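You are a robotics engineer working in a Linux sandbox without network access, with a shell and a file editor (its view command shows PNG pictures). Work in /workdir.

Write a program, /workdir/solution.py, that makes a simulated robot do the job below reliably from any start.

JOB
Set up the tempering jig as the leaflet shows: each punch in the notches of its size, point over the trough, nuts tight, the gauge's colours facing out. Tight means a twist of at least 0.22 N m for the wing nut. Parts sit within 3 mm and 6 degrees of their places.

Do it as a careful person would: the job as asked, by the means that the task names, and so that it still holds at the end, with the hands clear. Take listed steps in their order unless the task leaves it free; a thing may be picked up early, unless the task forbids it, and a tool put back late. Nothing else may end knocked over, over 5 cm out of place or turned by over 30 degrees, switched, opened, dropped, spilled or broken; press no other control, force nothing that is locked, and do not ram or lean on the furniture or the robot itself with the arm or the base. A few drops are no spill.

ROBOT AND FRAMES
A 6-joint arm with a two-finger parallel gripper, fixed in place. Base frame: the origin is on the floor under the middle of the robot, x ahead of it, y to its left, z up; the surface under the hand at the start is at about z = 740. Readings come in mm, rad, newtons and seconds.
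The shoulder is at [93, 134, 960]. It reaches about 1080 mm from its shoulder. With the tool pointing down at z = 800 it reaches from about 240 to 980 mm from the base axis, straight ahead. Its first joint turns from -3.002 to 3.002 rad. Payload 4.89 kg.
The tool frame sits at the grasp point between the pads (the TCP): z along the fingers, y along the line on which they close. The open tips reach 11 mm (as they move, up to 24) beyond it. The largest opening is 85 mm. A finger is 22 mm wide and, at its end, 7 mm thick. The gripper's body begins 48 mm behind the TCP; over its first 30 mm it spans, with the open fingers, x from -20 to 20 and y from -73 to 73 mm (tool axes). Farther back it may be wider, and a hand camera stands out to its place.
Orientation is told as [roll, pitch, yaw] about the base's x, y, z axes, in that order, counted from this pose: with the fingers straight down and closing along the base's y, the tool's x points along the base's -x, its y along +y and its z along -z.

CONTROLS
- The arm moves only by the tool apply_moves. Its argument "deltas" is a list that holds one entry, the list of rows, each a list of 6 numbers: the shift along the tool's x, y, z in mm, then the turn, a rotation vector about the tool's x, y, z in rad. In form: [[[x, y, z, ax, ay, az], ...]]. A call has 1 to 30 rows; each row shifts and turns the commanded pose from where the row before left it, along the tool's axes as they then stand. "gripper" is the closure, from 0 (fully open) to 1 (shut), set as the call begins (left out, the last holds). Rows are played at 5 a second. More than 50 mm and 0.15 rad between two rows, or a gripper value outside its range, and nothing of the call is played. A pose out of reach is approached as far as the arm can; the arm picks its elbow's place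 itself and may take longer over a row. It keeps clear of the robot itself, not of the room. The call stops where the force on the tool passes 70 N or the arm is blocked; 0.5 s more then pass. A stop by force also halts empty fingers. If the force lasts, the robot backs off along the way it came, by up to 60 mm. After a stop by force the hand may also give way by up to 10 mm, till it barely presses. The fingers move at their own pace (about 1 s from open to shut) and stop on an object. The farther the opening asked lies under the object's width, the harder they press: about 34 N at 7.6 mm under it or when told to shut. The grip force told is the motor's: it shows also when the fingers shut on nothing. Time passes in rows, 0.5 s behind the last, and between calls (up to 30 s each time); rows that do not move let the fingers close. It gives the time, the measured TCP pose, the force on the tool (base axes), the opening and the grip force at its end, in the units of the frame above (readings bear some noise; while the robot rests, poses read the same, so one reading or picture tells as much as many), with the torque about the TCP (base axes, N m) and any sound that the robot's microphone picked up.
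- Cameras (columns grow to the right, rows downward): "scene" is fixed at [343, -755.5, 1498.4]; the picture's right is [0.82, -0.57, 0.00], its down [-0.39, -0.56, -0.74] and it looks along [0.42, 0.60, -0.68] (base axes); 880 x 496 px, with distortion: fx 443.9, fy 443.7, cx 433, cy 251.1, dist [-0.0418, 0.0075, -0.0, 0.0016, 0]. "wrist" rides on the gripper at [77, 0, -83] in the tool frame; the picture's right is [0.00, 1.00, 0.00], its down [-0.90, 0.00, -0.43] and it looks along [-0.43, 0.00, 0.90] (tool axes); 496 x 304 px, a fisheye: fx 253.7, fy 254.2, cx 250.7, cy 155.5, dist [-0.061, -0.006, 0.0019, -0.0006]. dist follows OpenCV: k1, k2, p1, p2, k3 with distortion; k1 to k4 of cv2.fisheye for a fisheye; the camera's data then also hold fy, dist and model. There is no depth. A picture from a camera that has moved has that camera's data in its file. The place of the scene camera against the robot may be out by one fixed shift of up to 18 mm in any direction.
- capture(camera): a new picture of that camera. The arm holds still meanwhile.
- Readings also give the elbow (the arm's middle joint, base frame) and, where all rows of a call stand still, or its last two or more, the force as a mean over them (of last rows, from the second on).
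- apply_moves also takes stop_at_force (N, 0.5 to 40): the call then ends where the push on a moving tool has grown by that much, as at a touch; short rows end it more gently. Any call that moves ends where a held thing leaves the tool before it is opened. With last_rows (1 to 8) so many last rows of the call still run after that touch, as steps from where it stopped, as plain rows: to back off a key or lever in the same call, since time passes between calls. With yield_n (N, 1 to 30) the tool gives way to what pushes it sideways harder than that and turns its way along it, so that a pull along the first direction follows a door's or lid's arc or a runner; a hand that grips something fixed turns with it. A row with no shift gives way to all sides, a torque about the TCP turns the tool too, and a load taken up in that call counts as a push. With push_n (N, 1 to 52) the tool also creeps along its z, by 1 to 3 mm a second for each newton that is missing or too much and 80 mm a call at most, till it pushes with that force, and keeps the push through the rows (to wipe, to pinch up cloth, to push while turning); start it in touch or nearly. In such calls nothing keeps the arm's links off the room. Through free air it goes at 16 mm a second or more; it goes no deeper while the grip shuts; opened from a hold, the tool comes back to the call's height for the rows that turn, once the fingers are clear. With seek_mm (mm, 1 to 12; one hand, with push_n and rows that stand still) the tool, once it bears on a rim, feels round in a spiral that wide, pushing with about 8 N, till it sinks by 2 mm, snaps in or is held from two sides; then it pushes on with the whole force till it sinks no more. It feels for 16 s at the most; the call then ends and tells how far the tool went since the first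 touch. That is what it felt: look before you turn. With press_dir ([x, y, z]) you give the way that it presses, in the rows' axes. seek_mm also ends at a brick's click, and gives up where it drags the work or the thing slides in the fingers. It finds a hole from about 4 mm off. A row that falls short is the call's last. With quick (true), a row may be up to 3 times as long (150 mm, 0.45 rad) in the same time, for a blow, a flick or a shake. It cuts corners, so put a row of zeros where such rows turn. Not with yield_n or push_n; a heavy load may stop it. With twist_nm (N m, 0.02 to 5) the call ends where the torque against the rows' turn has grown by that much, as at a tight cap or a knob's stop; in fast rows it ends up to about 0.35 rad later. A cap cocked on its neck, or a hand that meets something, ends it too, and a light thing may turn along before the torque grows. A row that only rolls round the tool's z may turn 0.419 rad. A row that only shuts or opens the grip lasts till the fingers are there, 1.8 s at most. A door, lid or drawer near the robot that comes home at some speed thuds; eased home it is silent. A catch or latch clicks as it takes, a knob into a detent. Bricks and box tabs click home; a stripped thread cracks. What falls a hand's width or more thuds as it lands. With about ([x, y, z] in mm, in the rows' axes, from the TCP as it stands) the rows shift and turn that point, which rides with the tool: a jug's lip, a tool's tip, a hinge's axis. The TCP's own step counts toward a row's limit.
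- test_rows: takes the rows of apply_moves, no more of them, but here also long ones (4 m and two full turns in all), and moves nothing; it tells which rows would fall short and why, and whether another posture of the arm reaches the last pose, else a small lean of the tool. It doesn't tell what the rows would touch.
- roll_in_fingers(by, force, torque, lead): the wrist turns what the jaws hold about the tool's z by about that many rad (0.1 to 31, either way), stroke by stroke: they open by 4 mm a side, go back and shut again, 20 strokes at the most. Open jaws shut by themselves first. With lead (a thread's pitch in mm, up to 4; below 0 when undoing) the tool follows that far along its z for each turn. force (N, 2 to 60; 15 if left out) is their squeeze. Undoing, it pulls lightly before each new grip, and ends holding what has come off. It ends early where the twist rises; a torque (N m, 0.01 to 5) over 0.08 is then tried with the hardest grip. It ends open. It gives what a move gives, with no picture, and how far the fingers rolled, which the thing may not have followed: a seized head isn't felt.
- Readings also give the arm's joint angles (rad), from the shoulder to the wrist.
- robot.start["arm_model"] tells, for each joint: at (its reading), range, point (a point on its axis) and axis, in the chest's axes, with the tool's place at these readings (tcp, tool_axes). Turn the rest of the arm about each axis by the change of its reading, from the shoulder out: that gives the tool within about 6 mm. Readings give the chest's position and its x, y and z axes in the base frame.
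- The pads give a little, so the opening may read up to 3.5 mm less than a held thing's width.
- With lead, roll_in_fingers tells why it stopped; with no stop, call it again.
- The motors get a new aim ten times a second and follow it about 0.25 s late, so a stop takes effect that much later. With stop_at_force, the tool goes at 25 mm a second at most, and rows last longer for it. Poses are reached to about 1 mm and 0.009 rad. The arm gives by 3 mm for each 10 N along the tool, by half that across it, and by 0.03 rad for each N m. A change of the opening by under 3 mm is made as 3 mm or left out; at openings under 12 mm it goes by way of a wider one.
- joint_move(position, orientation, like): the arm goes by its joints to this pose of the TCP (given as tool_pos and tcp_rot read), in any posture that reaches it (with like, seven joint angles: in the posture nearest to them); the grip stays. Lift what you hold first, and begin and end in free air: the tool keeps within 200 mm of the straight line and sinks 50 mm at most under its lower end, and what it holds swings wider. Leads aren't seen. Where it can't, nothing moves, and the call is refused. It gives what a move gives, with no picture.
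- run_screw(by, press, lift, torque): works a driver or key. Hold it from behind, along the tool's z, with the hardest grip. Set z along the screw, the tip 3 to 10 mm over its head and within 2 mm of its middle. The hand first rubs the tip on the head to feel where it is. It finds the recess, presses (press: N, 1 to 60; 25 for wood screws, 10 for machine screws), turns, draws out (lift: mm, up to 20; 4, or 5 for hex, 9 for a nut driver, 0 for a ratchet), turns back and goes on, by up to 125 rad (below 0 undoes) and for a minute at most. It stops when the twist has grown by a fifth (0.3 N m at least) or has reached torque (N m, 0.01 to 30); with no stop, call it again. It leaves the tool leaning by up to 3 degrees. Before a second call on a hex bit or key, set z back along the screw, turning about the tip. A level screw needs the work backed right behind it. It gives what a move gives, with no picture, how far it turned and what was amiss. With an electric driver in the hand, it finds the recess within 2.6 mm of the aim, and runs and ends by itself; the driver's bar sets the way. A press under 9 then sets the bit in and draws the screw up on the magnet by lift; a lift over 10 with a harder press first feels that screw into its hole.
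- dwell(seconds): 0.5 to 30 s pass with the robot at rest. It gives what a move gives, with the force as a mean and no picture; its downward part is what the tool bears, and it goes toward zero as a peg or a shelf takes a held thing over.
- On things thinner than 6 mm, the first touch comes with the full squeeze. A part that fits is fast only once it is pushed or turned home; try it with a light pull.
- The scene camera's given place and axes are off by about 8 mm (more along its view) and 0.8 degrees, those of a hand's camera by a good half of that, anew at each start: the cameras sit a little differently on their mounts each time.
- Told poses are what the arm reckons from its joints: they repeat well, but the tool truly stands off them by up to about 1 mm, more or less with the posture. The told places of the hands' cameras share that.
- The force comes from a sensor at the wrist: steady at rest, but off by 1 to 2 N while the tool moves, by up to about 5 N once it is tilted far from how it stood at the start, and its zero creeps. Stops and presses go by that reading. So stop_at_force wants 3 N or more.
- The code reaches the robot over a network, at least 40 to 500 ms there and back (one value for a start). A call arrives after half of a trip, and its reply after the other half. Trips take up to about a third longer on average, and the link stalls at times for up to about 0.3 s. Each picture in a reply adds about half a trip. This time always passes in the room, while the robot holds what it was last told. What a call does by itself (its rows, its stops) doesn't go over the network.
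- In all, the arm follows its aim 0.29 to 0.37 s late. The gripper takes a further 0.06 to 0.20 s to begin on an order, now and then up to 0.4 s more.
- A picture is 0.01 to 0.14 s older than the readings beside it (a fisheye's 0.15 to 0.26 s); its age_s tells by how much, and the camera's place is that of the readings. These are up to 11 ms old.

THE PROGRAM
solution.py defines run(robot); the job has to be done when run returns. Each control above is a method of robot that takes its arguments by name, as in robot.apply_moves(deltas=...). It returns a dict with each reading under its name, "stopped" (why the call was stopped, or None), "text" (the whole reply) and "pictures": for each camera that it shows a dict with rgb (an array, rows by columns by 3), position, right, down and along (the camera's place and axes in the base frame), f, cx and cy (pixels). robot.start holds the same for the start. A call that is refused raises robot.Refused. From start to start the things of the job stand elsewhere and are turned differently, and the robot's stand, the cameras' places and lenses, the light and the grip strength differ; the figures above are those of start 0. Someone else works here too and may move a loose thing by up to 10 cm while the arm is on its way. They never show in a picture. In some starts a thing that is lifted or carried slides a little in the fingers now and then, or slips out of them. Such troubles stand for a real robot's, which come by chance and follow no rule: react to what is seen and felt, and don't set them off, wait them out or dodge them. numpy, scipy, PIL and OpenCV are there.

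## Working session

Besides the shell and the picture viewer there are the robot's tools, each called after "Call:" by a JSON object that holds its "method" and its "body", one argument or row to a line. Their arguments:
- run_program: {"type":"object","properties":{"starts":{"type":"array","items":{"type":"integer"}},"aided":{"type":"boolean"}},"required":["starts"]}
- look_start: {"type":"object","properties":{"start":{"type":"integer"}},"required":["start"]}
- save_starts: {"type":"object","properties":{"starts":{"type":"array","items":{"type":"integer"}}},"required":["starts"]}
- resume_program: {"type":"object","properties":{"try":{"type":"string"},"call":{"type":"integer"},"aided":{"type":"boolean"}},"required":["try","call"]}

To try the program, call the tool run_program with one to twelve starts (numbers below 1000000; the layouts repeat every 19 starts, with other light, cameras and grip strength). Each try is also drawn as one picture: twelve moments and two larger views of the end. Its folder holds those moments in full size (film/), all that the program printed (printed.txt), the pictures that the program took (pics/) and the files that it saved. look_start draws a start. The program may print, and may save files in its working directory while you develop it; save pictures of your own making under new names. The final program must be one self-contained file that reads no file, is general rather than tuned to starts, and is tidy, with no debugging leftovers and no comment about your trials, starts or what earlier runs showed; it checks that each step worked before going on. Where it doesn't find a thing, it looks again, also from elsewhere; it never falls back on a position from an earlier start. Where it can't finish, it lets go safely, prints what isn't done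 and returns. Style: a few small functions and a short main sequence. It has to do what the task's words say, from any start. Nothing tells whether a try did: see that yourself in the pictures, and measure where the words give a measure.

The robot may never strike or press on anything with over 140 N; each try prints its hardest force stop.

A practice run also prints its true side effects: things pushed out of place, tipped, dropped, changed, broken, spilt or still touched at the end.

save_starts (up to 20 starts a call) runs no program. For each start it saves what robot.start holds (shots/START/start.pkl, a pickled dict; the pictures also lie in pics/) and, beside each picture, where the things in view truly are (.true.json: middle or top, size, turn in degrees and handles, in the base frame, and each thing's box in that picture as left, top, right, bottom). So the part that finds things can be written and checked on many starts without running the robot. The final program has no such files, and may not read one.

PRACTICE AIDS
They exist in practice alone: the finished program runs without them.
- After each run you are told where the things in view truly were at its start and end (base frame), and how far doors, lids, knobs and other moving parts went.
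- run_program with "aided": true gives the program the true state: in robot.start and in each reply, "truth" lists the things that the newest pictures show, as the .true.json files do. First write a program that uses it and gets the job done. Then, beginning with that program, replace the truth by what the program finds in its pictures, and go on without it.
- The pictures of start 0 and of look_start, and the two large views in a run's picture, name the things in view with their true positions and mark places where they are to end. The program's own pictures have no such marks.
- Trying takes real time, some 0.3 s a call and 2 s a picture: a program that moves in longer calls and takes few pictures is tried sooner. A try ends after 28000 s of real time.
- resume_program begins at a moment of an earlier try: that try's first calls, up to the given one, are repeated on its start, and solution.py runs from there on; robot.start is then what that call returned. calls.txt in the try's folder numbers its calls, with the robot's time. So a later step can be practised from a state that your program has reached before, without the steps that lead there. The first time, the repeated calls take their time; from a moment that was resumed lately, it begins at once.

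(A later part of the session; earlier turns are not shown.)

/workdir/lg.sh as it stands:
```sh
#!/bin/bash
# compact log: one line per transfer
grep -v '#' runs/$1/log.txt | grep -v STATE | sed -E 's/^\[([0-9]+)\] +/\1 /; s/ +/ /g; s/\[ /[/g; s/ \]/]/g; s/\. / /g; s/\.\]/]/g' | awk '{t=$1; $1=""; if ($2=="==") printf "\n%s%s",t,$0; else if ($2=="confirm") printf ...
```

```bash
cd /workdir && cat src/g_planning.py src/h_bench.py
```

```text
# ---------------------------------------------------------------- planning

CRUISE, CARRY, STANDOFF, RELEASE = 60.0, 25.0, 55.0, 5.0
LIFTS = (0, 15, 35, 60, 90, 130, 180, 250, 320)


def box_gaps(points, middles, halves):
    """The distance from each box to the nearest point."""
    return np.linalg.norm(np.maximum(abs(points[:, None] - middles) - halves, 0), axis=2).min(0, initial=99)


def segment_gap(points, start, end):
    share = np.clip((points - start) @ (end - start) / np.sum((end - start) ** 2), 0, 1)
    return np.linalg.norm(points - start - share[:, None] * (end - start), axis=1).min(initial=999)


class Obstacles:
    """The table and some things on it, as points."""

    def __init__(self, things, table):
        self.floor = table.height
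        self.points = np.concatenate([apply(thing.pose, thing.kind.shape.cloud) for thing in things])
        self.tall = self.points[self.points[:, 2] > self.floor + 35][::3]
        self.tree = cKDTree(self.points)

    def hand_room(self, pose, opening, run_up=0.0):
        """Clearance of the hand at a pose and over a straight run up to it; the body is given more than the fingers."""
        middles, halves = hand_boxes(round(opening))
        middles, halves = middles - run_up / 2 * Z, halves + run_up / 2 * Z
        local = apply(inverse(pose), self.points[self.tree.query_ball_point(apply(pose, -60 * Z), 180)])
        local = local[(abs(local - (22, 0, -120)) < (100, 95, 165)).all(1)]
        lowest = apply(pose, box_corners(middles, halves))[..., 2].min(1)
        return (np.minimum(box_gaps(local, middles, halves), lowest - self.floor + 1) - 4 * (np.arange(14) < 4)).min()

    def arm_room(self, pose):
        """Clearance of the forearm and wrist; below zero where the pose is out of reach."""
        arm = posture(pose)
        if arm is None:
            return -1.0
        wrist, hand, side, link = arm['wrist'], arm['hand'], arm['side'], arm['link']
        links = ((arm['elbow'], wrist - 127 * side), (wrist - 147 * side, wrist),
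                 (wrist - 20 * link, hand + 10 * link), (hand - 20 * pose[:3, 2], hand + 100 * pose[:3, 2]))
        return min(min(segment_gap(self.tall, a, b), a[2] - self.floor, b[2] - self.floor) for a, b in links) - 54

    def load_room(self, shape, pose):
        points = apply(pose, shape.cloud[::3])
        return min(self.tree.query(points, distance_upper_bound=30)[0].min(), points[:, 2].min() - self.floor)


def vias(pose):
    """Tool poses over a pose, first those straight above it, then those moved in, out or stood upright."""
    inward, (lean, yaw) = unit((SHOULDER - pose[:3, 3]) * (1, 1, 0)), lean_and_yaw(pose)
    leans = [lean] + [0 * lean] * int(np.linalg.norm(lean) > 0.1)
    return [tool_pose(pose[:3, 3] + pull * inward + lift * Z, yaw, tilt)
            for tilt in leans for pull in (0, 60, 140, -80) for lift in LIFTS]


def route(start, end, opening, obstacles, load=None):
    """A free way between two tool poses that leaves and arrives vertically and keeps well over the table in between;
    None if there is none. A load is a shape and its pose in the tool."""
    def room(pose, loaded):
        if obstacles.arm_room(pose) < 0:
            return -1.0
        return min(obstacles.hand_room(pose, opening), obstacles.load_room(load[0], pose @ load[1]) if loaded else 30)

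    def toll(i, j):
        plumb, least = min(i, j) < 2, 30.0
        for pose in line(nodes[i], nodes[j], 15):
            least = min(least, room(pose, load and not plumb))
            if least < (-1 if plumb else 3) + 1e-6:
                return np.inf
        return 0 if plumb else 30 * max(0, 16 - least)

    nodes = [start, end] + vias(start) + vias(end)
    lowest = np.r_[[tip_length(opening) * Z], apply(load[1], load[0].corners) if load else [0 * Z]]
    low = np.array([apply(pose, lowest)[:, 2].min() < obstacles.floor + (CARRY if load else CRUISE) for pose in nodes])
    places = np.array([np.r_[pose[:3, 3], 100 * np.r_[lean_and_yaw(pose)]] for pose in nodes])
    cost = 20 + np.linalg.norm(places[:, None] - places, axis=2) * (1 + 2 * (low[:, None] | low))
    for i, first in enumerate((2, 2 + len(vias(start)))):
        cost[i] = cost[:, i] = np.inf
        cost[i, first:first + len(LIFTS)] = cost[first:first + len(LIFTS), i] = 1 + np.array(LIFTS)
    for i in range(2, len(nodes)):
        if room(nodes[i], load) < 3:
            cost[i] = cost[:, i] = np.inf
    paid = set()
    while True:
        path, before = [1], dijkstra(cost, indices=0, return_predecessors=True)[1]
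        while path[0] > 0:
            path.insert(0, before[path[0]])
        if path[0] < 0:
            return None
        unpaid = {(min(edge), max(edge)) for edge in zip(path, path[1:])} - paid
        if not unpaid:
            return [nodes[i] for i in path[1:]]
        for i, j in unpaid:
            cost[i, j] = cost[j, i] = cost[i, j] + toll(i, j)
        paid |= unpaid


def grips(thing):
    """Where a thing can be held: the middle of the grip, the closing direction, the width, how far past the middle the
    tips may go, and a cost."""
    kind, up = thing.kind, thing.pose[2, :3]
    tips = unit(np.cross(up, Z)) if abs(up[1]) > 0.7 else X
    round_about = [np.array([np.cos(angle), np.sin(angle), 0]) for angle in np.arange(12) * PI / 12]
    along = ((0, 0), (-30, 1), (30, 1), (-60, 6), (60, 6))
    if kind.name in PUNCHES:
        size, length, _ = PUNCHES[kind.name]
        return [((54 - length / 2 + x, 0, 0), turn(roll * X)[:3, 1], size, (6, 3), 0.1 * abs(x) + 8 * abs(roll))
                for x in (0, -4, 4, -16, 16, -32, 32) for roll in (0, -0.2, 0.2)]
    return {
        'trough': [((x, 0, 12), Y, 54, (8, 5, 2), cost) for x, cost in along]
        + [((x, y, 12), Y, 3, (7,), cost + 2) for x, cost in along for y in (-25.5, 25.5)],
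        'brick': [((1.15 * x, 0, 10), Y, 20, (5, 2), cost) for x, cost in along],
        'steel comb': [((x, 0, 22), Y, 11, (12, 6), 2 * cost) for x, cost in along],
        'copper comb': [((1.27 * x, 0, 11), Y, 20, (8, 4), 2 * cost) for x, cost in along],
        'gauge': [((x / 2, 0, 22), Y, 12, (7, 3), cost) for x, cost in along],
        'bar': [((0, 0, 15), Y, 10.6, (6, 3), 0)] + [((x, 0, 4), Y, 22, (2,), 8) for x in (-45, 45)],
        'cover': [((0, 0, 24), across, 19.4, (9, 5), abs(across[0])) for across in round_about]
        + [((x, 0, 7), Y, 40, (4,), 5) for x in (-30, 30)],
        'sleeve': [((0, 0, 34), across, 18, (9, 4), 0) for across in round_about],
        'collar': [((0, 0, 6), across, 23, (4, 2), 0) for across in round_about],
        'nut': [((0, 0, 18), tips, 39.5 - abs(tips[1]), (7.5, 5.5), 1), ((0, 0, 8), Y, 16.5, (4,), 0),
                ((0, 0, 10), Z, 20.5, (7, 5), 12)],
        'thermometer': [((0, 0, 5), across, 44.2, (9, 5, 2), 0) for across in round_about]
        + [((0, 0, 30), across, 5.5, (5, 2), 3) for across in round_about]
        + [(sign * 15 * across + 5 * Z, Z, 10, (3,), 3) for across in round_about for sign in (-1, 1)],
    }[kind.name]


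@dataclass(eq=False)
class Grasp:
    """The tool's pose in the thing's axes, and the turn by which the closing fingers first square the thing."""
    tool: np.ndarray
    width: float
    opening: float
    cost: float
    squaring: np.ndarray

    def on(self, pose):
        return pose @ self.squaring @ self.tool


PITCHES = np.radians((0, -10, 10, -20, 20, -30, 30, -38, 38, -45, 45, -52, 52, -60, 60))
SQUARE, ASKEW = [(0, 0)], list(itertools.product((0, -0.35, 0.35, -0.7, 0.7, -1, 1), (0, -0.25, 0.25)))


def on_wing(thing):
    """Whether a thing is a nut that has rolled onto one wing, which only level finger tips on the table can catch."""
    return thing.kind is NUT and abs(thing.pose[2, 0]) > 0.1


def grasps(thing, floor, slants):
    """All grasps on a thing as it lies. A slant is a yaw and a roll that the closing fingers give the thing."""
    for (middle, across, width, depths, cost), (yaw, roll) in itertools.product(grips(thing), slants):
        centre, closing = apply(thing.pose, np.array(middle, float)), thing.pose[:3, :3] @ across
        slant = turn(yaw * Z) @ turn(roll * unit(np.cross(closing, Z)))
        pose, closing = shift(*centre) @ slant @ shift(*-centre) @ thing.pose, slant[:3, :3] @ closing
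        if abs(closing[2]) > 0.45 or (yaw and thing.kind.shape.radius > 70):
            continue
        down, squaring = unit(closing[2] * closing - Z), inverse(thing.pose) @ pose
        opening = width / np.cos(yaw) + 22 * np.tan(abs(yaw)) + 10 * abs(roll)
        fingers = box_corners(*hand_boxes(round(width + 4)))[[4, 9]].reshape(-1, 3)
        for sign in (-1, 1):
            axes = frame(np.c_[np.cross(sign * closing, down), sign * closing, down], centre)
            for pitch in PITCHES[:1] if on_wing(thing) and not across[2] else PITCHES:
                level = axes @ turn(pitch * Y) @ shift(min(7, max(-7, 20 * np.sin(pitch))), 0, -tip_length(width))
                spare = (fingers @ level[2, :3]).min() + level[2, 3] - floor - (1 if thing.kind is NUT else 2)
                for depth in {min(depth, spare) for depth in depths if spare > min(depths) - 2}:
                    extra = 5 * pitch ** 2 + 0.4 * (depths[0] - depth) + 6 * abs(yaw) + 20 * closing[2] ** 2
                    yield Grasp(inverse(pose) @ shift(*depth * down) @ level, width, opening, cost + extra, squaring)


def strain(pose, room):
    """The cost of a tool pose for lack of room, reach and wrist roll."""
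    arm = posture(pose)
    if arm['spare'] < 8 or abs(arm['roll']) > ROLL_LIMIT - 0.08:
        return np.inf
    return 12 / (room + 0.5) + 0.1 * max(0, 30 - arm['spare']) + 5 * max(0, abs(arm['roll']) - 2.2)


def picking(thing, grasp, obstacles):
    """The grasp with its opening and cost for the room round the thing; None if it is blocked."""
    pose = grasp.on(thing.pose)
    if any(obstacles.arm_room(other) < 0 for other in (pose, pose @ shift(z=-STANDOFF), raised(pose, 40))):
        return None
    shut = obstacles.hand_room(pose, grasp.width)
    if shut < 0.3:
        return None
    own, choices = apply(inverse(pose) @ thing.pose, thing.kind.shape.cloud), []
    for gap in (14, 8):
        opening = min(85, grasp.opening + gap)
        middles, halves = hand_boxes(round(opening))
        if box_gaps(own, middles - 30 * Z, halves + 30 * Z).min() > 1.2:
            choices.append((min(obstacles.hand_room(pose, opening, STANDOFF), shut, gap / 2 - 1), opening))
    room, opening = max(choices, default=(0, 0))
    if room < 0.3 or min(obstacles.hand_room(raised(pose, lift), grasp.width) for lift in (20, 45)) < 0.3:
        return None
    end_unseen = thing.kind.name in ('trough', 'brick') and own[:, 0].max() > 88
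    cost = grasp.cost + strain(pose, room) + 6 * end_unseen
    return replace(grasp, opening=opening, cost=cost) if cost < np.inf else None


def placing(pose, width, entry, obstacles):
    """The cost of coming straight down to a tool pose and letting go there; infinite if that is blocked."""
    if any(obstacles.arm_room(other) < 0 for other in (pose, raised(pose, entry + 30), pose @ shift(z=-STANDOFF))):
        return np.inf
    room = obstacles.hand_room(pose, width + RELEASE, STANDOFF)
    if room > 0.8:
        room = min(room, *(obstacles.hand_room(raised(pose, lift), width) for lift in np.linspace(0, entry, 4)))
    return strain(pose, min(room, 6)) if room > 0.8 else np.inf


@dataclass(eq=False)
class Seat:
    """Where a kind belongs in the jig: the poses that will do, and how far above them it is clear of the jig."""
    kind: Kind
    poses: list
    entry: float


def transfers(thing, goals, entry, obstacles, slants=SQUARE, lean=1.1):
    """For each goal that a thing can be taken to, a grasp and that goal; roughly the best pair first."""
    options = list(grasps(thing, obstacles.floor, slants))
    downward = -np.reshape([grasp.tool[:3, 2] for grasp in options], (-1, 3)) @ np.array(goals)[:, 2, :3].T
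    leans = np.arccos(np.clip(downward, -1, 1))
    least = np.where(leans < lean, 5 * leans ** 2 + np.reshape([grasp.cost for grasp in options], (-1, 1)), np.inf)
    picks, places, ready, served = {}, {}, {}, set()
    for index in np.argsort(least, None)[:np.isfinite(least).sum()]:
        i, j = np.unravel_index(index, least.shape)
        for _, k, m in sorted(ready.values()):
            if ready[m][0] < least[i, j] + 8:
                served.add(ready.pop(m)[2])
                yield picks[k], goals[m]
        if i not in picks:
            picks[i] = picking(thing, options[i], obstacles)
        if picks[i] and j not in served:
            pose = goals[j] @ picks[i].tool
            key = tuple(np.round(pose[:3] * (20, 20, 20, 1)).ravel())
            if key not in places:
                places[key] = placing(pose, picks[i].width, entry, obstacles)
            cost = picks[i].cost + places[key] + 5 * leans[i, j] ** 2
            if cost < ready.get(j, [np.inf])[0]:
                ready[j] = cost, i, j
    yield from ((picks[k], goals[m]) for _, k, m in sorted(ready.values()))


def free_places(thing, tips, obstacles, table):
    """For three roomy spots on the table, within easy reach and near the thing, the poses in which it fits there."""
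    kind, yaws = thing.kind, np.arange(12) * PI / 6
    spots = grid(AREA, 20.0).reshape(-1, 2)
    spots = spots[abs(np.linalg.norm(spots - SHOULDER[:2], axis=1) - 570) < 200]
    outline = kind.shape.points[::len(kind.shape.points) // 24]
    points = spots[:, None, None] + [apply(kind.resting(tips[0], 0, 0, yaw, 0), outline)[:, :2] for yaw in yaws]
    rooms = (cKDTree(obstacles.points[::3, :2]).query(points)[0] * table.bears(points, 40)).min(2)
    worth = np.minimum(rooms, 90).mean(1) - 0.04 * np.linalg.norm(spots - thing.middle[:2], axis=1)
    for _ in range(3):
        best = np.where(rooms.max(1) > 12, worth, -np.inf).argmax()
        yield [kind.resting(tip, *spots[best], yaw, table.height) for yaw in yaws[rooms[best] > 12] for tip in tips]
        rooms[np.linalg.norm(spots - spots[best], axis=1) < 100] = 0


def stopovers(thing, like, obstacles, table, slants):
    """Pairs of a grasp and a free place on the table, first those in which the thing rests most like in a given pose."""
    if any(picking(thing, grasp, obstacles) for grasp in grasps(thing, obstacles.floor, slants)):
        for tips in sorted(thing.kind.stops, key=lambda tips: -turn(tips[0])[2, :3] @ like[2, :3]):
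            for goals in filter(None, free_places(thing, tips, obstacles, table)):
                yield from transfers(thing, goals, 20, obstacles, slants)


def first_step(thing, seat, obstacles, table, stops, slants=SQUARE):
    """A grasp and goal from which the seat is reached with that many stops on the table; None if there is none."""
    if stops == 0:
        return next(transfers(thing, seat.poses, seat.entry, obstacles, lean=0.02 if thing.kind is NUT else 0.8), None)
    ways = stopovers(thing, seat.poses[0] if stops == 1 else thing.pose, obstacles, table, slants)
    return next((way for way in itertools.islice(ways, 36)
                 if first_step(Thing(thing.kind, way[1]), seat, obstacles, table, stops - 1)), None)


def plan_transfer(thing, seat, obstacles, table):
    """A grasp and a goal for a thing, and whether that goal is the seat rather than a stop on the table."""
    for stops, slants in ((0, SQUARE), (1, SQUARE), (2, SQUARE), (1, ASKEW), (2, ASKEW)):
        plan = first_step(thing, seat, obstacles, table, stops, slants)
        if plan:
            return *plan, stops == 0
    return None


def seats(jig):
    """The seats in the leaflet's order."""
    def seat(name, x, y, z, entry, yaws=(PI / 2, -PI / 2), tips=(UPRIGHT,)):
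        return Seat(KINDS[name], [jig @ shift(x, y, z) @ turn(yaw * Z) @ turn(tip) for yaw in yaws for tip in tips], entry)

    any_way, rolls = np.arange(24) * PI / 12, [roll * X for roll in (0, -0.2, 0.2)]
    punches = [seat(name, WALL_X - 1.4 - length / 2, side * place, PUNCH_TOP - size / 2, size - 2, (PI,), rolls)
               for name, (size, length, place) in PUNCHES.items() for side in (-1, 1)]
    return [seat('trough', TROUGH_X, 0, PLATE, 5.3), seat('brick', COPPER_X, 0, PLATE, 24.1),
            seat('steel comb', STEEL_X, 0, PLATE, 16), seat('copper comb', COPPER_X, 0, PLATE + 16, 8.1), *punches,
            *(seat('sleeve', STUD_X, side * STUD_Y, PLATE, STUD_TOP - PLATE, any_way) for side in (-1, 1)),
            seat('bar', STUD_X, 0, BAR_LEVEL, STUD_TOP - BAR_LEVEL),
            *(seat('collar', STUD_X, side * STUD_Y, BAR_LEVEL + 7, STUD_TOP - BAR_LEVEL - 7, any_way) for side in (-1, 1)),
            *(seat('nut', STUD_X, side * STUD_Y, BAR_LEVEL + 16, STUD_TOP - BAR_LEVEL - 16, any_way) for side in (-1, 1)),
            seat('cover', PIN_X, 0, POST_TOP, PIN_TOP - POST_TOP), seat('gauge', GAUGE_X, 0, PLATE, 9.4, (PI / 2,)),
            seat('thermometer', PIN_X, 0, POST_TOP + 50, 39, any_way, (PI * X,))]


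# ---------------------------------------------------------------- looking

CAMERA_PLACE, CAMERA_SIGHT = np.array([77.0, 0, -83]), unit(np.array([-0.43, 0, 0.903]))
SURVEY = ([tool_pose((410, y, 1015), 0, 0.15 * Y) for y in (330, 70, -190, -450, -700)]
          + [tool_pose((620, y, 1015), 0, 0.1 * Y) for y in (-620, -400, -150, 100, 350)]
          + [tool_pose(SHOULDER + (810 * np.cos(pan), 810 * np.sin(pan), 55), pan)
             for pan in (0.55, 0.25, -0.05, -0.35, -0.58, -0.8)])
JIG_VIEWS = ((0, 0, 0, 250, 0), (20, 90, 0.3, 200, 0), (0, 80, PI / 2, 200, 0), (0, -80, -PI / 2, 200, 0),
             (20, -90, -0.3, 200, 0), (0, 0, 0, 200, -0.5), (0, 0, 0, 200, 0.5))
WIDE_OPEN, SURE = 85.0, 0.55
FREE = (3, 3, 3, 0.05, 0.05, 0.05)


def viewpoint(target, yaw, distance, pitch=0.0, lean=0.0):
    """The tool pose at which the wrist camera looks at a point; leaning away from the robot, it sees farther."""
    outward = unit((target - SHOULDER) * (1, 1, 0))
    axes = (turn(lean * np.cross(outward, Z)) @ turn(yaw * Z) @ turn(pitch * Y) @ DOWN)[:3, :3]
    return frame(axes, target - axes @ (distance * CAMERA_SIGHT + CAMERA_PLACE))


def displacement(kind, first, second):
    """How far a kind's corners lie apart between two poses, at the most."""
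    return np.linalg.norm(apply(first, kind.shape.corners) - apply(second, kind.shape.corners), axis=1).max()


class Bench:
    """The arm, what is known of the table and the things on it, and the thing in the hand with its pose there."""

    def __init__(self, robot):
        self.arm, self.camera = Arm(robot), Camera()
        self.jig, self.table, self.things = None, None, []
        self.load, self.held, self.first_hold = None, None, None

    def obstacles(self, without=None):
        return Obstacles([thing for thing in self.things if thing is not without], self.table)

    def neighbours(self, thing):
        return [other for other in self.things if other is not thing and other.kind is not PICKETS and
                np.linalg.norm(other.middle - thing.middle) < other.kind.shape.radius + thing.kind.shape.radius + 50]

    def on_jig(self, thing):
        return (abs(apply(inverse(self.jig.pose), thing.middle)[:2]) < (105, 155)).all()

    def missing(self):
        counts = {kind: kind.count - sum(thing.kind.family == kind.family for thing in self.things) for kind in KINDS.values()}
        return {kind: count for kind, count in counts.items() if count > 0}

    def snap(self):
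        shot = self.arm.robot.capture(camera='wrist')['pictures']['wrist']
        return Picture(shot, self.arm.pose, self.arm.width, self.camera)

    def tour(self, poses):
        """Pictures from those poses that can be reached on straight lines."""
        return [self.snap() for pose in poses if posture(pose) and self.arm.follow([pose], rest=2, opening=WIDE_OPEN)]

    def travel(self, pose, opening=None):
        """Takes the hand to a pose, round the things on the table; gently if it carries something."""
        way = route(self.arm.pose, pose, opening or self.arm.width, self.obstacles(self.load),
                    self.load and (self.load.kind.shape, self.held))
        if way is None:
            raise Trouble('there was no free way')
        if not self.arm.follow(way, 16.0 if self.load else 45.0, rest=2, opening=opening):
            raise Trouble('a move was cut short')

    def look_at(self, point, distance, count=3):
        """Pictures of a point from different sides."""
        obstacles, pictures = self.obstacles(), []
        tall = [thing.model for thing in self.things if thing.kind in (*FIXTURES, PICKETS)]
        views = [viewpoint(point, yaw, distance, *slant) for yaw in np.arange(12) * PI / 6
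                 for slant in ((0, 0), (-0.25, 0), (0.3, 0), (0, 0.35), (0, 0.6))]
        views = [view for view in views if obstacles.arm_room(view) > 10 and obstacles.hand_room(view, WIDE_OPEN) > 17]

        def worth(view):
            eye = apply(view, CAMERA_PLACE)
            novelty = min([np.linalg.norm(eye - picture.pose[:3, 3]) for picture in pictures] + [0.6 * distance])
            return (novelty + 100 * unhidden(point[None], eye, tall)[0] - 40 * np.hypot(*view[:2, 2])
                    - 8 * abs(lean_and_yaw(view)[1] - lean_and_yaw(self.arm.pose)[1]))

        while views and len(pictures) < count:
            view = views.pop(int(np.argmax([worth(view) for view in views])))
            with contextlib.suppress(Trouble):
                self.travel(view, WIDE_OPEN)
                pictures.append(self.snap())
        return pictures

    def search(self, point, half, replacing=None):
        """Looks for the missing things in a square round a point, in place of a doubtful thing that lies there."""
        pictures = self.look_at(point, 150 + 0.8 * half)
        self.things = [thing for thing in self.things if thing is not replacing]
        if pictures:
            area = span(half, point[0]), span(half, point[1])
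            self.things += find(self.missing(), pictures, area, self.table, self.things, 0.35)

    def find_jig(self):
        """Finds the jig and the table, and calibrates the camera on the jig. Gives the pictures of the whole table."""
        survey = self.tour(SURVEY)
        self.camera.wood = commonest_wood(survey)
        self.jig = find_jig(survey)
        centre = self.jig.pose[:3, 3]
        self.arm.follow([tool_pose((*centre[:2], 1015), 0)])
        views = [viewpoint(centre + (x, y, 20), *view) for x, y, *view in JIG_VIEWS]
        close = self.tour(raised(pose, max(0, centre[2] + 125 - pose[2, 3])) for pose in views)
        self.jig.pose = calibrate(*self.jig.model, close + nearest_views(survey, JIG, self.jig.pose))
        for picture in survey:
            picture.usable, picture.cache = picture.clear_of_hand(), {}
        self.table = Table(survey, self.jig.pose[2, 3])
        self.table.narrow(self.jig.middle, 660)
        self.things = [self.jig] + find(dict.fromkeys(FIXTURES, 1), survey, AREA, self.table, [self.jig])
        return survey

    def take_stock(self, survey=None):
        """Finds all loose parts afresh; looks closely at doubtful ones, and at whatever else shows while any is missing."""
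        if survey is None:
            self.travel(SURVEY[0], WIDE_OPEN)
            survey = self.tour(SURVEY)
        self.things = [thing for thing in self.things if thing.placed or thing.kind.name not in KINDS]
        found = find(self.missing(), survey, AREA, self.table, self.things)
        self.things += found
        for thing in sorted(found, key=lambda thing: thing.merit):
            if thing.merit < (SURE if thing.kind.stage > 1 else 0.4) or thing.kind.family in ('punch', 'thermometer'):
                self.search(thing.middle, 20 + thing.kind.shape.radius, thing)
        for place in leftovers(survey, self.table, self.things)[:12]:
            if self.missing():
                self.search(place, 80)

    def confirm(self, thing, limit):
        """Measures a thing again from where the hand is, and gives its pose; raises if it is not where it was."""
        others = [other.model for other in self.neighbours(thing)]
        pose, support = fit(*thing.model, [self.snap()], ON_TABLE, COARSE, others)
        if support < 0.35 or displacement(thing.kind, pose, thing.pose) > limit:
            raise Lost(thing, thing.middle)
        return pose

    def locate(self, thing, guesses, pictures):
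        """Measures a thing that may lie anyhow near some first guesses. Tells whether it was seen."""
        others = [other.model for other in self.neighbours(thing)]
        starts = [guess @ shift(x) for guess in guesses for x in (0, -4, 4, -9, 9)]
        pose, support = max((fit(thing.kind.shape, start, pictures, FREE, COARSE, others) for start in starts),
                            key=lambda found: found[1])
        if support > 0.42:
            thing.pose = pose
        return support > 0.42

    def face_colours(self, gauge):
        """Turns the gauge's model so that its y axis points out of the coloured face."""
        pictures = self.look_at(gauge.middle, 190, 4)
        front, back = (colourfulness(gauge.pose, side, pictures) for side in (1, -1))
        if max(front, back) < 0.08:
            raise Lost(gauge, gauge.middle)
        if back > front:
            gauge.pose = gauge.pose @ turn(PI * Z)
```

```bash
cd /workdir && cat src/i_handling.py src/j_main.py dev/harness.py dev/trace.py dev/opt.py dev/skip1.py build.py ed.py
```

```text
# ---------------------------------------------------------------- handling

TIGHT, PITCH = 0.45, 1.25


def pick(bench, thing, grasp):
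    """Takes a thing up, having checked from afar and from near that it lies as planned."""
    arm = bench.arm
    bench.travel(grasp.on(thing.pose) @ shift(z=-STANDOFF), grasp.opening)
    thing.pose, standoff = bench.confirm(thing, 5), arm.pose
    target = grasp.on(thing.pose)
    try:
        arm.follow([target @ shift(z=-40)], rest=0)
        arm.follow([target], step=5, rest=2, stop_at_force=6)
        bench.confirm(thing, 4)
        if np.linalg.norm(difference(target, arm.pose)[:3]) > 2.5:
            raise Lost(thing, thing.middle)
        if on_wing(thing):
            arm.follow([raised(arm.pose, -6)], step=0.8, stop_at_force=3)
        arm.grip(0)
        if not (-1 if thing.kind.name in PUNCHES else -3.5) < arm.width - grasp.width < 1.9:
            arm.grip(grasp.opening)
            raise Lost(thing, thing.middle)
    except Trouble:
        arm.follow([standoff], step=15)
        raise
    off = difference(arm.pose, target)
    bench.load, bench.held = thing, nudge(off * (1, 0, 1, 0, 1, 0)) @ inverse(grasp.tool)
    bench.first_hold = bench.snap(), bench.held
    arm.follow([raised(arm.pose, 12)], step=5, rest=0)
    check_load(bench)


def measure_load(bench):
    """Finds how the load sits in the fingers now, in case it has slid."""
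    picture, held = bench.first_hold
    motion, gain = track_slide(bench.load.kind.shape, held, picture, bench.snap())
    bench.held = motion @ held if gain > 1.3 else held


def lower(bench, goal, entry, allowed):
    """Lowers the load onto a goal, feeling for the way in if it catches more than the allowed height above it."""
    arm = bench.arm
    for _ in range(3):
        bench.travel(raised(goal @ inverse(bench.held), entry + 12))
        measure_load(bench)
        tool = goal @ inverse(bench.held)
        arm.follow([raised(tool, entry + 6)], step=5)
        arm.follow([raised(tool, -3)], step=2, stop_at_force=4)
        if arm.pose[2, 3] > tool[2, 3] + allowed and holding(bench):
            arm.play([np.zeros(6)] * 3, push_n=7, seek_mm=3, press_dir=list(-arm.pose[2, :3]))
            if arm.pose[2, 3] < tool[2, 3] + allowed:
                arm.follow([raised(tool, arm.pose[2, 3] - tool[2, 3] + 1.5)], step=2)
                arm.follow([raised(tool, -3)], step=1.5, stop_at_force=4)
        check_load(bench)
        if arm.pose[2, 3] < tool[2, 3] + allowed:
            return
        arm.follow([raised(arm.pose, entry + 12 + tool[2, 3] - arm.pose[2, 3])], step=5)
    raise Trouble(f'the {bench.load.kind.name} did not go in')


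def butt_up(bench, goal):
    """Slides a punch along its notches until its butt touches the jig's back wall."""
    arm, back = bench.arm, -goal[:3, 0]
    arm.follow([raised(arm.pose, 2.5)], step=1.5)
    arm.follow([shift(*8 * back) @ arm.aim], step=0.6, stop_at_force=4)
    arm.follow([shift(*-1.2 * back) @ arm.pose], step=1.5)
    arm.follow([raised(arm.aim, -5)], step=1, stop_at_force=4)


def holding(bench):
    return bench.arm.width > 1.5


def check_load(bench):
    if not holding(bench):
        raise Trouble(f'the {bench.load.kind.name} slipped')


def let_go(bench):
    """Opens the fingers a little and backs off. The load is taken to stay where it was held."""
    arm, thing = bench.arm, bench.load
    thing.pose, bench.load = arm.pose @ bench.held, None
    arm.grip(arm.width + RELEASE + 0.5)
    arm.follow([arm.pose @ shift(z=-STANDOFF)], step=15, rest=2)


def sits(bench, thing, goal):
    """Checks in pictures that a thing sits at its goal; if not, notes where it is."""
    middle = apply(goal, thing.kind.shape.middle)
    pictures = [bench.snap()] + bench.look_at(middle, 150 + 0.5 * thing.kind.shape.radius, 2)
    if not bench.locate(thing, (goal, thing.pose), pictures):
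        raise Lost(thing, middle)
    rise = (apply(thing.pose, thing.kind.shape.corners) - apply(goal, thing.kind.shape.corners))[:, 2]
    return np.linalg.norm((thing.middle - middle)[:2]) < 3 and abs(rise).max() < 4


def stroke(bench, nut):
    """The tool poses, wings along the pads, with the longest free clockwise turn round a nut."""
    obstacles, options = bench.obstacles(nut), []
    place = nut.pose[:3, 3] + (4 + tip_length(16.5)) * Z
    for start in heading(nut.pose[:3, 0]) + np.array([0, PI]):
        poses = [tool_pose(place, start - k * PI / 10) for k in range(11)]
        options.append(list(itertools.takewhile(
            lambda pose: obstacles.arm_room(pose) > 0 and abs(posture(pose)['roll']) < 2.7 and obstacles.hand_room(pose, 48) > 1, poses)))
    return max(options, key=len)


def screw_down(bench, nut):
    """Runs a nut down by its hub in half turns, then tightens it with the wings bearing on the edges of the pads."""
    arm = bench.arm
    for count in range(32):
        poses = stroke(bench, nut)
        if len(poses) < 3:
            break
        if count == 0:
            bench.travel(raised(poses[0], 45), 48)
        arm.follow([raised(poses[0], PITCH / 2)], **({} if count else dict(step=5, stop_at_force=8)))
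        slack = arm.reply['torque'][2]
        arm.grip(0)
        if not 13 < arm.width < 21:
            break
        free = arm.play([(0, 0, PITCH / 20, 0, 0, PI / 10)] * (len(poses) - 1) + [np.zeros(6)], twist_nm=0.15)
        twist = arm.reply['torque'][2] - slack
        while not free and twist < TIGHT and lean_and_yaw(arm.pose)[1] > lean_and_yaw(poses[-1])[1]:
            arm.play([(0, 0, 0, 0, 0, 0.07), np.zeros(6), np.zeros(6)])
            twist = arm.reply['torque'][2] - slack
        nut.pose = shift(*nut.pose[:3, 3]) @ turn((heading(arm.pose[:3, 0]) + 0.4 * (not free)) * Z)
        arm.grip(48)
        if twist >= TIGHT:
            arm.follow([raised(arm.pose, STANDOFF)], step=15, rest=2)
            return
    arm.grip(48)
    arm.follow([raised(arm.pose, STANDOFF)], step=15, rest=2)
    raise Trouble('the nut did not come tight')


def put_aside(bench):
    """Sets the load down on a free spot of the table, lying as nearly as it is held."""
    thing, arm = bench.load, bench.arm
    obstacles, thing.pose = bench.obstacles(thing), arm.pose @ bench.held
    goals = [goal for tips in thing.kind.stops + tuple(zip(thing.kind.tumbles))
             for goals in free_places(thing, tips, obstacles, bench.table) for goal in goals]

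    def cost(goal):
        tool = goal @ inverse(bench.held)
        return placing(tool, arm.width, 20, obstacles) + 20 * tool[2, 2] + (thing.pose[:3, :3] * -goal[:3, :3]).sum()

    if not goals:
        raise Trouble('there was no free place on the table')
    lower(bench, min(goals, key=cost), 8, 8)
    let_go(bench)


# ---------------------------------------------------------------- the job

def next_part(bench, kind):
    """The loose part of a kind that lies nearest to the robot; parts that roll are measured afresh."""
    def nearest():
        loose = [thing for thing in bench.things if thing.kind is kind and not thing.placed]
        return min(loose, key=lambda thing: np.linalg.norm(thing.middle - SHOULDER), default=None)

    if kind in WOBBLES and nearest() and not bench.on_jig(nearest()):
        bench.search(nearest().middle, 30 + kind.shape.radius, nearest())
    if not nearest():
        bench.take_stock()
    if not nearest():
        raise Trouble(f'no {kind.name} was found')
    return nearest()


def advance(bench, seat):
    """Moves a part one step towards its seat; tells whether it now sits there."""
    thing = next_part(bench, seat.kind)
    if thing.kind is GAUGE:
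        bench.face_colours(thing)
    plan = plan_transfer(thing, seat, bench.obstacles(thing), bench.table)
    if plan is None:
        raise Trouble(f'the {thing.kind.name} could not be reached')
    grasp, goal, final = plan
    pick(bench, thing, grasp)
    lower(bench, goal, *((seat.entry, 13 if thing.kind is NUT else 2.5) if final else (8, 8)))
    if final and thing.kind.name in PUNCHES:
        butt_up(bench, goal)
    let_go(bench)
    if not final:
        thing.pose = goal
        return False
    if thing.kind is NUT:
        thing.pose = goal
        screw_down(bench, thing)
        goal = thing.pose
    if not sits(bench, thing, goal):
        raise Trouble(f'the {thing.kind.name} does not sit in its place')
    thing.pose, thing.placed = goal, True
    return True


def recover(bench, trouble):
    """Empties the hand and looks for what has been lost."""
    if bench.load:
        bench.arm.play([np.zeros(6)] * 3)
        if holding(bench):
            return put_aside(bench)
        trouble, bench.load = Lost(bench.load, apply(bench.arm.pose @ bench.held, bench.load.kind.shape.middle)), None
    if isinstance(trouble, Lost):
        bench.search(np.r_[trouble.place[:2], bench.table.height], 130, trouble.thing)


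def fill(bench, seat):
    trouble = None
    for _ in range(10):
        try:
            recover(bench, trouble)
            trouble = None
            if advance(bench, seat):
                return
        except Trouble as error:
            trouble = error
    raise trouble or Trouble(f'the {seat.kind.name} did not reach its place')


def run(robot):
    bench, todo = Bench(robot), None
    try:
        bench.take_stock(bench.find_jig())
        todo = seats(bench.jig.pose)
        while todo:
            fill(bench, todo[0])
            todo.pop(0)
        print('The jig is set up.')
    except (Trouble, robot.Refused) as trouble:
        print(f'Stopped: {trouble}. Not done:', ', '.join(seat.kind.name for seat in todo) if todo else 'everything')
    bench.arm.follow([raised(bench.arm.pose, max(0, 1000 - bench.arm.pose[2, 3]))])
import pickle,time,os
np.set_printoptions(suppress=True,linewidth=170,precision=2)
class Spy:
    """dev only: logs every call"""
    def __init__(s,robot,n=0):
        s.r=robot;s.start=robot.start;s.Refused=robot.Refused;s.n=n;s.f=open('log.txt','w');s.t0=time.time();s.pics=[];s.last=s.start
    def __getattr__(s,name):
        fn=getattr(s.r,name)
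        def call(**kw):
            o=fn(**kw);s.n+=1
            k={a:b for a,b in kw.items() if a not in('deltas','camera')}
            if 'deltas' in kw:
                d=np.array(kw['deltas'][0]);k['rows']=len(d);k['sum']=d.sum(0).round(2).tolist()
            if name=='capture':
                s.pics.append(dict(n=s.n,pic=o['pictures'][kw['camera']],pos=s.last['tool_pos'],rot=s.last['tcp_rot'],width=s.last['gripper_width'],truth=o.get('truth')))
                s.log(f"#{s.n} capture {len(s.pics)-1}")
            elif 'tool_pos' in o:
                extra={a:o[a] for a in o if a[:6]!="joints" and a not in ('time_s','tool_pos','tcp_rot','wrist_force','torque','gripper_width','grasp_force','joint angles','elbow','chest position','chest axes','text','pictures','truth','stopped')}
                s.log(f"#{s.n} t{o['time_s']:.0f} {name[:5]} {k} -> p{o['tool_pos']} r{o['tcp_rot']} F{o['wrist_force']} M{o['torque']} w{o['gripper_width']} g{o['grasp_force']} {o['stopped'] or ''} {extra or ''}")
                s.last=o
            return o
        return call
    def log(s,*a): print(f'[{time.time()-s.t0:.0f}]',*a,file=s.f,flush=True)
def allkinds(): return {k.name:k for k in [JIG,PICKETS,*FIXTURES,*KINDS.values()]}
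def save_state(b,name):
    pickle.dump(dict(n=b.arm.robot.n,things=[(t.kind.name,t.pose,t.merit,t.placed) for t in b.things],mount=b.camera.mount,wood=b.camera.wood,height=b.table.height,outline=b.table.outline),open(name+'.pkl','wb'))
    b.arm.robot.log('STATE',name,'call',b.arm.robot.n)
def load_state(b,path):
    d=pickle.load(open(path,'rb'));K=allkinds()
    b.things=[Thing(K[n],p,m,pl) for n,p,m,pl in d['things']];b.jig=b.things[0];b.camera.mount=d['mount'];b.camera.wood=d['wood']
    b.table=Table.__new__(Table);b.table.height=d['height'];b.table.outline=d['outline'];b.arm.robot.n=d['n']
SPY=None;RESUME=None;SKIP=();GOON=False;NOSLIDE=False
def E(a,b): return (difference(a,b)*(1,1,1,1e3,1e3,1e3)).round(1)
def hook(owner,name,before=None,after=None):
    g=owner if isinstance(owner,dict) else None
    fn=g[name] if g is not None else getattr(owner,name)
    def w(*a,**k):
        c=before(*a,**k) if before else None
        try: r=fn(*a,**k)
        except Trouble as e:
            if not getattr(e,'told',0): SPY.log('!!',name,repr(e),LASTFIT and round(LASTFIT[-1][1],2));e.told=1
            raise
        if after: after(r,c,*a,**k)
        return r
    if g is not None: g[name]=w
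    else: setattr(owner,name,w)
G=globals()
LASTFIT=[]
hook(G,'fit',None,lambda r,c,*a,**k:(LASTFIT.append(r),LASTFIT.__delitem__(slice(0,-40))))
def tl(F): return ' '.join(f'{t.kind.name}{t.middle.round().astype(int).tolist()}:{t.merit:.2f}'+(f'/{np.degrees(np.arccos(t.pose[2,2])):.0f}/{np.degrees(np.arcsin(t.pose[2,0])):.0f}' if t.kind in WOBBLES else '') for t in F)
hook(G,'find',None,lambda r,c,w,*a,**k:SPY.log('find',[k.name for k in w] if len(w)<5 else len(w),'->',tl(r if len(r)<5 else sorted(r,key=lambda t:t.merit)[:3]),len(r)))
hook(Bench,'confirm',None,lambda r,c,b,t,l:SPY.log('  confirm',E(t.pose,r),round(LASTFIT[-1][1],2)))
hook(Bench,'take_stock',None,lambda r,c,b,*a:(SPY.log('stock missing',[k.name for k in b.missing()]),save_state(b,f'stock{SPY.n}')))
hook(Bench,'face_colours',lambda b,t:t.pose,lambda r,c,b,t:SPY.log('  colours flip',not np.allclose(c,t.pose)))
hook(G,'colourfulness',None,lambda r,c,*a:SPY.log('  colourfulness',round(float(r),3)))
def ln(T): return int(np.degrees(np.linalg.norm(lean_and_yaw(T)[0])))
hook(G,'plan_transfer',None,lambda r,c,t,*a:SPY.log('==',t.kind.name,t.middle.round(),r and (r[2],round(r[0].width,1),round(r[0].opening),ln(r[0].on(t.pose)),ln(r[1]@r[0].tool),r[1][:3,3].round().tolist())))
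def picked(r,c,b,t,g):
    SPY.log('  picked w',b.arm.width);SPY.pics[-1].update(role='ref',kind=t.kind.name,held=b.held)
hook(G,'pick',None,picked)
def tracked(r,c,*a):
    SPY.log('  load',E(shift(z=18),r[0]@shift(z=18))[[0,2,4]],round(r[1],2),'SLID' if r[1]>1.3 else '');SPY.pics[-1].update(role='load')
hook(G,'track_slide',None,tracked)
hook(G,'lower',None,lambda r,c,b,g,*a:SPY.log('  lowered',E(g,b.arm.pose@b.held)))
hook(G,'sits',None,lambda r,c,b,t,g:SPY.log('  sits',r,E(g,t.pose),round(max(f[1] for f in LASTFIT[-10:]),2)))
hook(G,'screw_down',None,lambda r,c,b,t:SPY.log('  screwed'))
hook(G,'advance');hook(G,'recover',lambda b,t:t and SPY.log('recover',t,b.arm.pose[:3,3],b.arm.width))
FILLED=[0]
def filled(r,c,b,s): FILLED[0]+=1;save_state(b,f's{FILLED[0]}')
hook(G,'fill',None,filled)
real_run=run
def run(robot):
    global SPY
    SPY=Spy(robot)
    se=G['seats'];n=0
    if RESUME:
        Bench.find_jig=lambda b:load_state(b,RESUME) or 'resumed'
        ts=Bench.take_stock;Bench.take_stock=lambda b,s=None:None if s=='resumed' else ts(b,s)
        n=FILLED[0]=sum(t[3] for t in pickle.load(open(RESUME,'rb'))['things'])
    G['seats']=lambda j:[s for s in se(j) if s.kind.name not in SKIP][n:]
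    count=[0];ts2=Bench.take_stock
    def limited(b,s=None):
        count[0]+=1
        if count[0]>3: raise Trouble('dev: too many surveys')
        return ts2(b,s)
    Bench.take_stock=limited
    try: real_run(SPY)
    finally: pickle.dump(SPY.pics,open('pics.pkl','wb'))
hook(G,'butt_up',None,lambda r,c,b,g:SPY.log('  butt',E(g,b.arm.pose@b.held)[:3]))
G['screw_down']=lambda b,t:None
_sits=G['sits'];G['sits']=lambda b,t,g:True if t.kind is NUT else _sits(b,t,g)
SKIP=('trough','brick','steel comb','copper comb','small punch','medium punch','large punch','sleeve','bar','collar','gauge')
import sys,glob
# usage: build.py [module letters] [dev files...]
letters=sys.argv[1]
s=''.join(open(f).read() for f in sorted(glob.glob('src/*.py')) if f[4] in letters or letters=='all')
open('lib.py','w').write(s)
for f in sys.argv[2:]: s+='\n\n'+open(f).read()
open('solution.py','w').write(s)
def sub(f,a,b):
    s=open(f).read();assert s.count(a)==1,(f,a,s.count(a));open(f,'w').write(s.replace(a,b))
def between(f,a,b,new):
    s=open(f).read();i=s.index(a);j=s.index(b,i) if b else len(s);open(f,'w').write(s[:i]+new+s[j:])
A,B,C,D,E,F,G,H,I,J=['src/'+n+'.py' for n in('a_geometry','b_arm','c_shapes','d_parts','e_camera','f_finding','g_planning','h_bench','i_handling','j_main')]
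```

```bash
cd /workdir && for s in 19 20 31 35; do echo "### $s"; ./lg.sh 021_start$s | cut -c1-600 | head -12; done; tail -5 runs/021_start19/printed.txt; ls runs/020_start19 runs/020_start20 | head -80 | tr '\n' ' '
```

```text
### 19
 | find ['nut'] -> nut[620, -469, 748]:0.66/90/-1 1
17 == False 39.49093957597783 0 0 |c 0.66 |c 0.73 |w40.0 | load [0 0 0] 1.0 |low [-0 0.2 -0.2 | release variant 1 | find ['nut'] -> nut[537, -569, 748]:0.70/90/18 1
57 == True 39.19878490439629 0 62 |c 0.71 |c 0.68 |w38.9 | load [0.2 -0.6 50] 1.01 |low [0.4 -0.5 0.3 | find ['nut'] -> nut[539, -581, 751]:0.68/1/-0 1 | no way
### 20
 | find ['nut'] -> 0 | find 14 -> cover[842, 361, 756]:0.49 thermometer[902, -535, 753]:0.50/114/-1 small punch[500, -265, 748]:0.51 18 | find ['small punch', 'medium punch', 'large punch', 'thermometer'] -> thermometer[897, -536, 754]:0.36/114/-1 1 | find ['small punch', 'medium punch', 'large punch'] -> small punch[501, -267, 748]:0.45 1 | find ['small punch', 'medium punch', 'large punch'] -> large punch[525, -118, 751]:0.45 1 | find ['small punch', 'medium punch', 'large punch'] -> medium punch[711, -305, 750]:0.39 1 | find ['small punch', 'medium punch', 'large punch'] -> small punch[841,
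358 == False 20.5 38 36 | !! confirm Lost('the nut was lost') 0.83 | recover the nut was lost [808.3 -576.1 808.7] 34.4 | find ['small punch', 'medium punch', 'large punch', 'nut'] -> nut[821, -619, 748]:0.66/90/-0 1 | find 14 -> cover[842, 361, 756]:0.47 thermometer[902, -534, 754]:0.50/114/-1 small punch[500, -265, 748]:0.53 18 | find ['small punch', 'medium punch', 'large punch', 'thermometer'] -> thermometer[897, -536, 753]:0.38/114/-2 1 | find ['small punch', 'medium punch', 'large punch'] -> small punch[500, -267, 748]:0.47 1 | find ['small punch', 'medium punch', 'large punch'] -> large
625 == False 20.5 38 36 | !! pick Trouble('there was no free way') 0.12 | recover there was no free way [818 -505.2 859.6] 85.2 | !! take_stock Trouble('there was no free way') 0.12 | recover there was no free way [818 -505.2 859.6] 85.2 | !! take_stock Trouble('there was no free way') 0.12 | recover there was no free way [818 -505.2 859.6] 85.2 | !! take_stock Trouble('there was no free way') 0.12 | recover there was no free way [818 -505.2 859.6] 85.2 | !! take_stock Trouble('there was no free way') 0.12 | recover there was no free way [818 -505.2 859.6] 85.2 | !! take_stock Trouble('there w
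### 31
 | find ['nut'] -> 0 | find 14 -> gauge[473, -111, 754]:0.35 sleeve[393, -378, 762]:0.39 small punch[939, -327, 748]:0.41 19 | find ['gauge'] -> gauge[473, -109, 754]:0.37 1 | find ['sleeve'] -> 0 | find ['small punch', 'medium punch', 'large punch', 'sleeve'] -> 0 | find ['small punch', 'medium punch', 'large punch', 'sleeve'] -> 0 | find 5 -> thermometer[781, -512, 778]:0.35/51/0 1 | find ['small punch', 'medium punch', 'large punch', 'sleeve'] -> medium punch[540, -347, 750]:0.42 1 | find ['small punch', 'medium punch', 'large punch', 'sleeve'] -> small punch[514, 44, 748]:0.40 1 | find ['s
396 == False 39.43023664994933 0 4 |c 0.63 |c 0.54 |w39.4 | load [0 0 0] 1.0 |low [-0.4 0.1 -0.9 | release variant 1 | find 6 -> nut[430, -479, 749]:0.38/90/-10 1
433 == True 39.33290505141593 0 61 |c 0.48 |c 0.52 |w39.1 | load [0.2 -0.6 50] 1.08 |low [-0.3 0.1 -0.8 | find 6 -> nut[417, -477, 751]:0.38/2/1 1 | no way
### 35
 | find ['nut'] -> 0 | find 14 -> small punch[546, -106, 748]:0.36 thermometer[676, -361, 763]:0.36/89/2 small punch[795, -326, 748]:0.36 19 | find ['small punch', 'medium punch', 'large punch'] -> 0 | find ['small punch', 'medium punch', 'large punch', 'thermometer'] -> 0 | find ['small punch', 'medium punch', 'large punch', 'thermometer'] -> 0 | find 5 -> 0 | find 6 -> 0 | find 7 -> 0 | find 7 -> 0 | find 7 -> 0 | find 7 -> 0 | find 8 -> 0 | find 8 -> 0 | find 8 -> 0 | find 9 -> 0 | find 9 -> 0 | find 9 -> gauge[896, 106, 754]:0.56 1 | find 8 -> 0 | find 8 -> 0 | find 8 -> 0 | find 8 -> 0 | 
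  File "solution.py", line 1709, in run
    g,goal=way;SPY.log('==',on_wing(t),g.width,ln(g.on(t.pose)),ln(goal@g.tool))
    ^^^^^^
TypeError: cannot unpack non-iterable NoneType object
runs/020_start19: calls.txt film film.png key.txt log.txt pics pics.pkl printed.txt s1.pkl s10.pkl s11.pkl s12.pkl s13.pkl s14.pkl s15.pkl s16.pkl s17.pkl s18.pkl s19.pkl s2.pkl s20.pkl s3.pkl s4.pkl s5.pkl s6.pkl s7.pkl s8.pkl s9.pkl solution.py stock95.pkl  runs/020_start20: calls.txt film film.png key.txt log.txt pics pics.pkl printed.txt s1.pkl s10.pkl s11.pkl s12.pkl s13.pkl s14.pkl s15.pkl s16.pkl s2.pkl s3.pkl s4.pkl s5.pkl s6.pkl s7.pkl s8.pkl s9.pkl solution.py stock476.pkl stock722.pkl stock89.pkl 
```

```bash
cd /workdir && for f in runs/01[2-9]_*/log.txt runs/02*/log.txt; do grep -H -n -i -E 'left|slip' $f | grep '#' | cut -c1-330; done | head -30
```

```text
runs/017_start12/log.txt:191:[332] #158 t352 apply {'rows': 19, 'sum': [140.98, -211.96, -26.86, 0.0, 0.0, -1.38]} -> p[646.7, 210.1, 848.0] r[0.002, 0.0, 0.216] F[0.0, 0.1, -0.5] M[0.0, 0.02, 0.01] w0.0 g25.1 stopped in row 4: the held thing left the tool; the commanded pose is now the measured one {'stopped in row 4': 'the hel
runs/018_start12/log.txt:578:[822] #444 t886 apply {'rows': 25, 'sum': [248.62, 164.36, -88.87, -0.0, 0.0, -2.39]} -> p[645.9, -235.1, 895.2] r[0.004, 0.004, -1.363] F[0.3, 0.2, -0.4] M[-0.03, 0.07, -0.01] w0.0 g26.5 stopped in row 17: the held thing left the tool; the commanded pose is now the measured one {'heard': 'thud', 'st
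runs/018_start12/log.txt:783:[1038] #595 t1188 apply {'gripper': 1.0, 'rows': 1, 'sum': [0.0, 0.0, 0.0, 0.0, 0.0, 0.0]} -> p[578.1, -437.0, 766.4] r[0.031, -0.173, 1.601] F[-0.4, 1.0, 0.8] M[-0.1, 0.09, 0.02] w15.5 g32.5 stopped in row 1: the held thing left the tool; the commanded pose is now the measured one {'mean force': [-0
runs/018_start12/log.txt:968:[1260] #744 t1503 apply {'gripper': 1.0, 'rows': 1, 'sum': [0.0, 0.0, 0.0, 0.0, 0.0, 0.0]} -> p[581.5, -385.1, 764.6] r[-0.042, 0.002, 2.977] F[0.4, 0.4, 0.2] M[-0.09, 0.07, 0.03] w13.0 g1.5 stopped in row 1: the held thing left the tool; the commanded pose is now the measured one {'mean force': [-0.
runs/018_start12/log.txt:1133:[1483] #879 t1788 apply {'rows': 17, 'sum': [253.88, 340.75, -89.37, 0.0, -0.0, 1.08]} -> p[658.2, -113.8, 864.2] r[0.0, -0.003, -1.065] F[0.5, 0.4, -0.3] M[-0.06, 0.08, -0.03] w0.0 g26.5 stopped in row 9: the held thing left the tool; the commanded pose is now the measured one {'stopped in row 9': 
runs/018_start3/log.txt:108:[270] #90 t183 apply {'rows': 22, 'sum': [62.32, -279.9, -34.8, -0.0, -0.0, -1.67]} -> p[624.1, 17.9, 864.8] r[0.002, -0.004, 0.511] F[0.3, 0.0, 0.0] M[0.01, 0.05, -0.01] w0.0 g21.5 stopped in row 8: the held thing left the tool; the commanded pose is now the measured one {'stopped in row 8': 'the hel
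runs/018_start3/log.txt:161:[317] #128 t254 apply {'rows': 21, 'sum': [163.94, -215.68, -26.0, -0.0, -0.0, -1.54]} -> p[688.0, 125.8, 857.8] r[0.0, -0.004, 0.38] F[0.1, 0.0, 0.5] M[0.0, 0.04, 0.0] w0.0 g20.2 stopped in row 6: the held thing left the tool; the commanded pose is now the measured one {'stopped in row 6': 'the held 
runs/019_start12/log.txt:264:[557] #217 t512 apply {'rows': 30, 'sum': [79.34, -154.46, -218.37, -0.13, -0.29, 2.86]} -> p[742.8, -384.9, 840.1] r[0.22, -0.388, -0.162] F[-0.9, 1.1, -1.3] M[-0.1, -0.14, -0.04] w0.0 g21.9 stopped in row 13: the held thing left the tool; the commanded pose is now the measured one {'stopped in row 
runs/020_start19/log.txt:811:[1283] #645 t1303 apply {'rows': 3, 'sum': [6.16, 0.69, -11.32, 0.0, -0.0, 0.0]} -> p[707.7, -341.1, 775.6] r[0.068, 0.524, -1.002] F[0.4, 1.9, 1.0] M[-0.28, -0.02, 0.06] w0.0 g33.4 stopped in row 3: the held thing left the tool; the commanded pose is now the measured one {'stopped in row 3': 'the he
runs/020_start19/log.txt:934:[1424] #738 t1484 apply {'gripper': 1.0, 'rows': 1, 'sum': [0.0, 0.0, 0.0, 0.0, 0.0, 0.0]} -> p[683.9, -266.5, 765.0] r[0.005, -0.173, 0.998] F[0.6, 0.9, 3.1] M[-0.15, 0.07, 0.01] w16.1 g41.4 stopped in row 1: the held thing left the tool; the commanded pose is now the measured one {'mean force': [0.
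runs/020_start20/log.txt:495:[895] #385 t897 apply {'rows': 30, 'sum': [130.7, 364.94, -80.35, -0.0, -0.0, -1.6]} -> p[582.0, -494.7, 822.6] r[0.0, -0.004, -1.234] F[0.2, -0.2, 0.1] M[0.05, 0.04, 0.01] w0.0 g18.1 stopped in row 5: the held thing left the tool; the commanded pose is now the measured one {'stopped in row 5': 'the 
runs/020_start20/log.txt:548:[964] #424 t988 apply {'rows': 3, 'sum': [-0.28, -0.03, -12.02, -0.0, 0.0, 0.0]} -> p[720.4, 234.5, 786.7] r[0.007, 0.001, -0.018] F[-0.4, -0.4, -0.2] M[0.06, -0.05, -0.01] w0.0 g21.4 stopped in row 3: the held thing left the tool; the commanded pose is now the measured one {'stopped in row 3': 'the 
runs/020_start35/log.txt:789:[1246] #624 t1284 apply {'gripper': 1.0, 'rows': 1, 'sum': [0.0, 0.0, 0.0, 0.0, 0.0, 0.0]} -> p[565.1, -478.0, 765.9] r[0.06, -0.175, 1.565] F[0.5, 0.3, 0.5] M[-0.02, -0.03, 0.04] w3.5 g24.4 stopped in row 1: the held thing left the tool; the commanded pose is now the measured one {'mean force': [1.8
```

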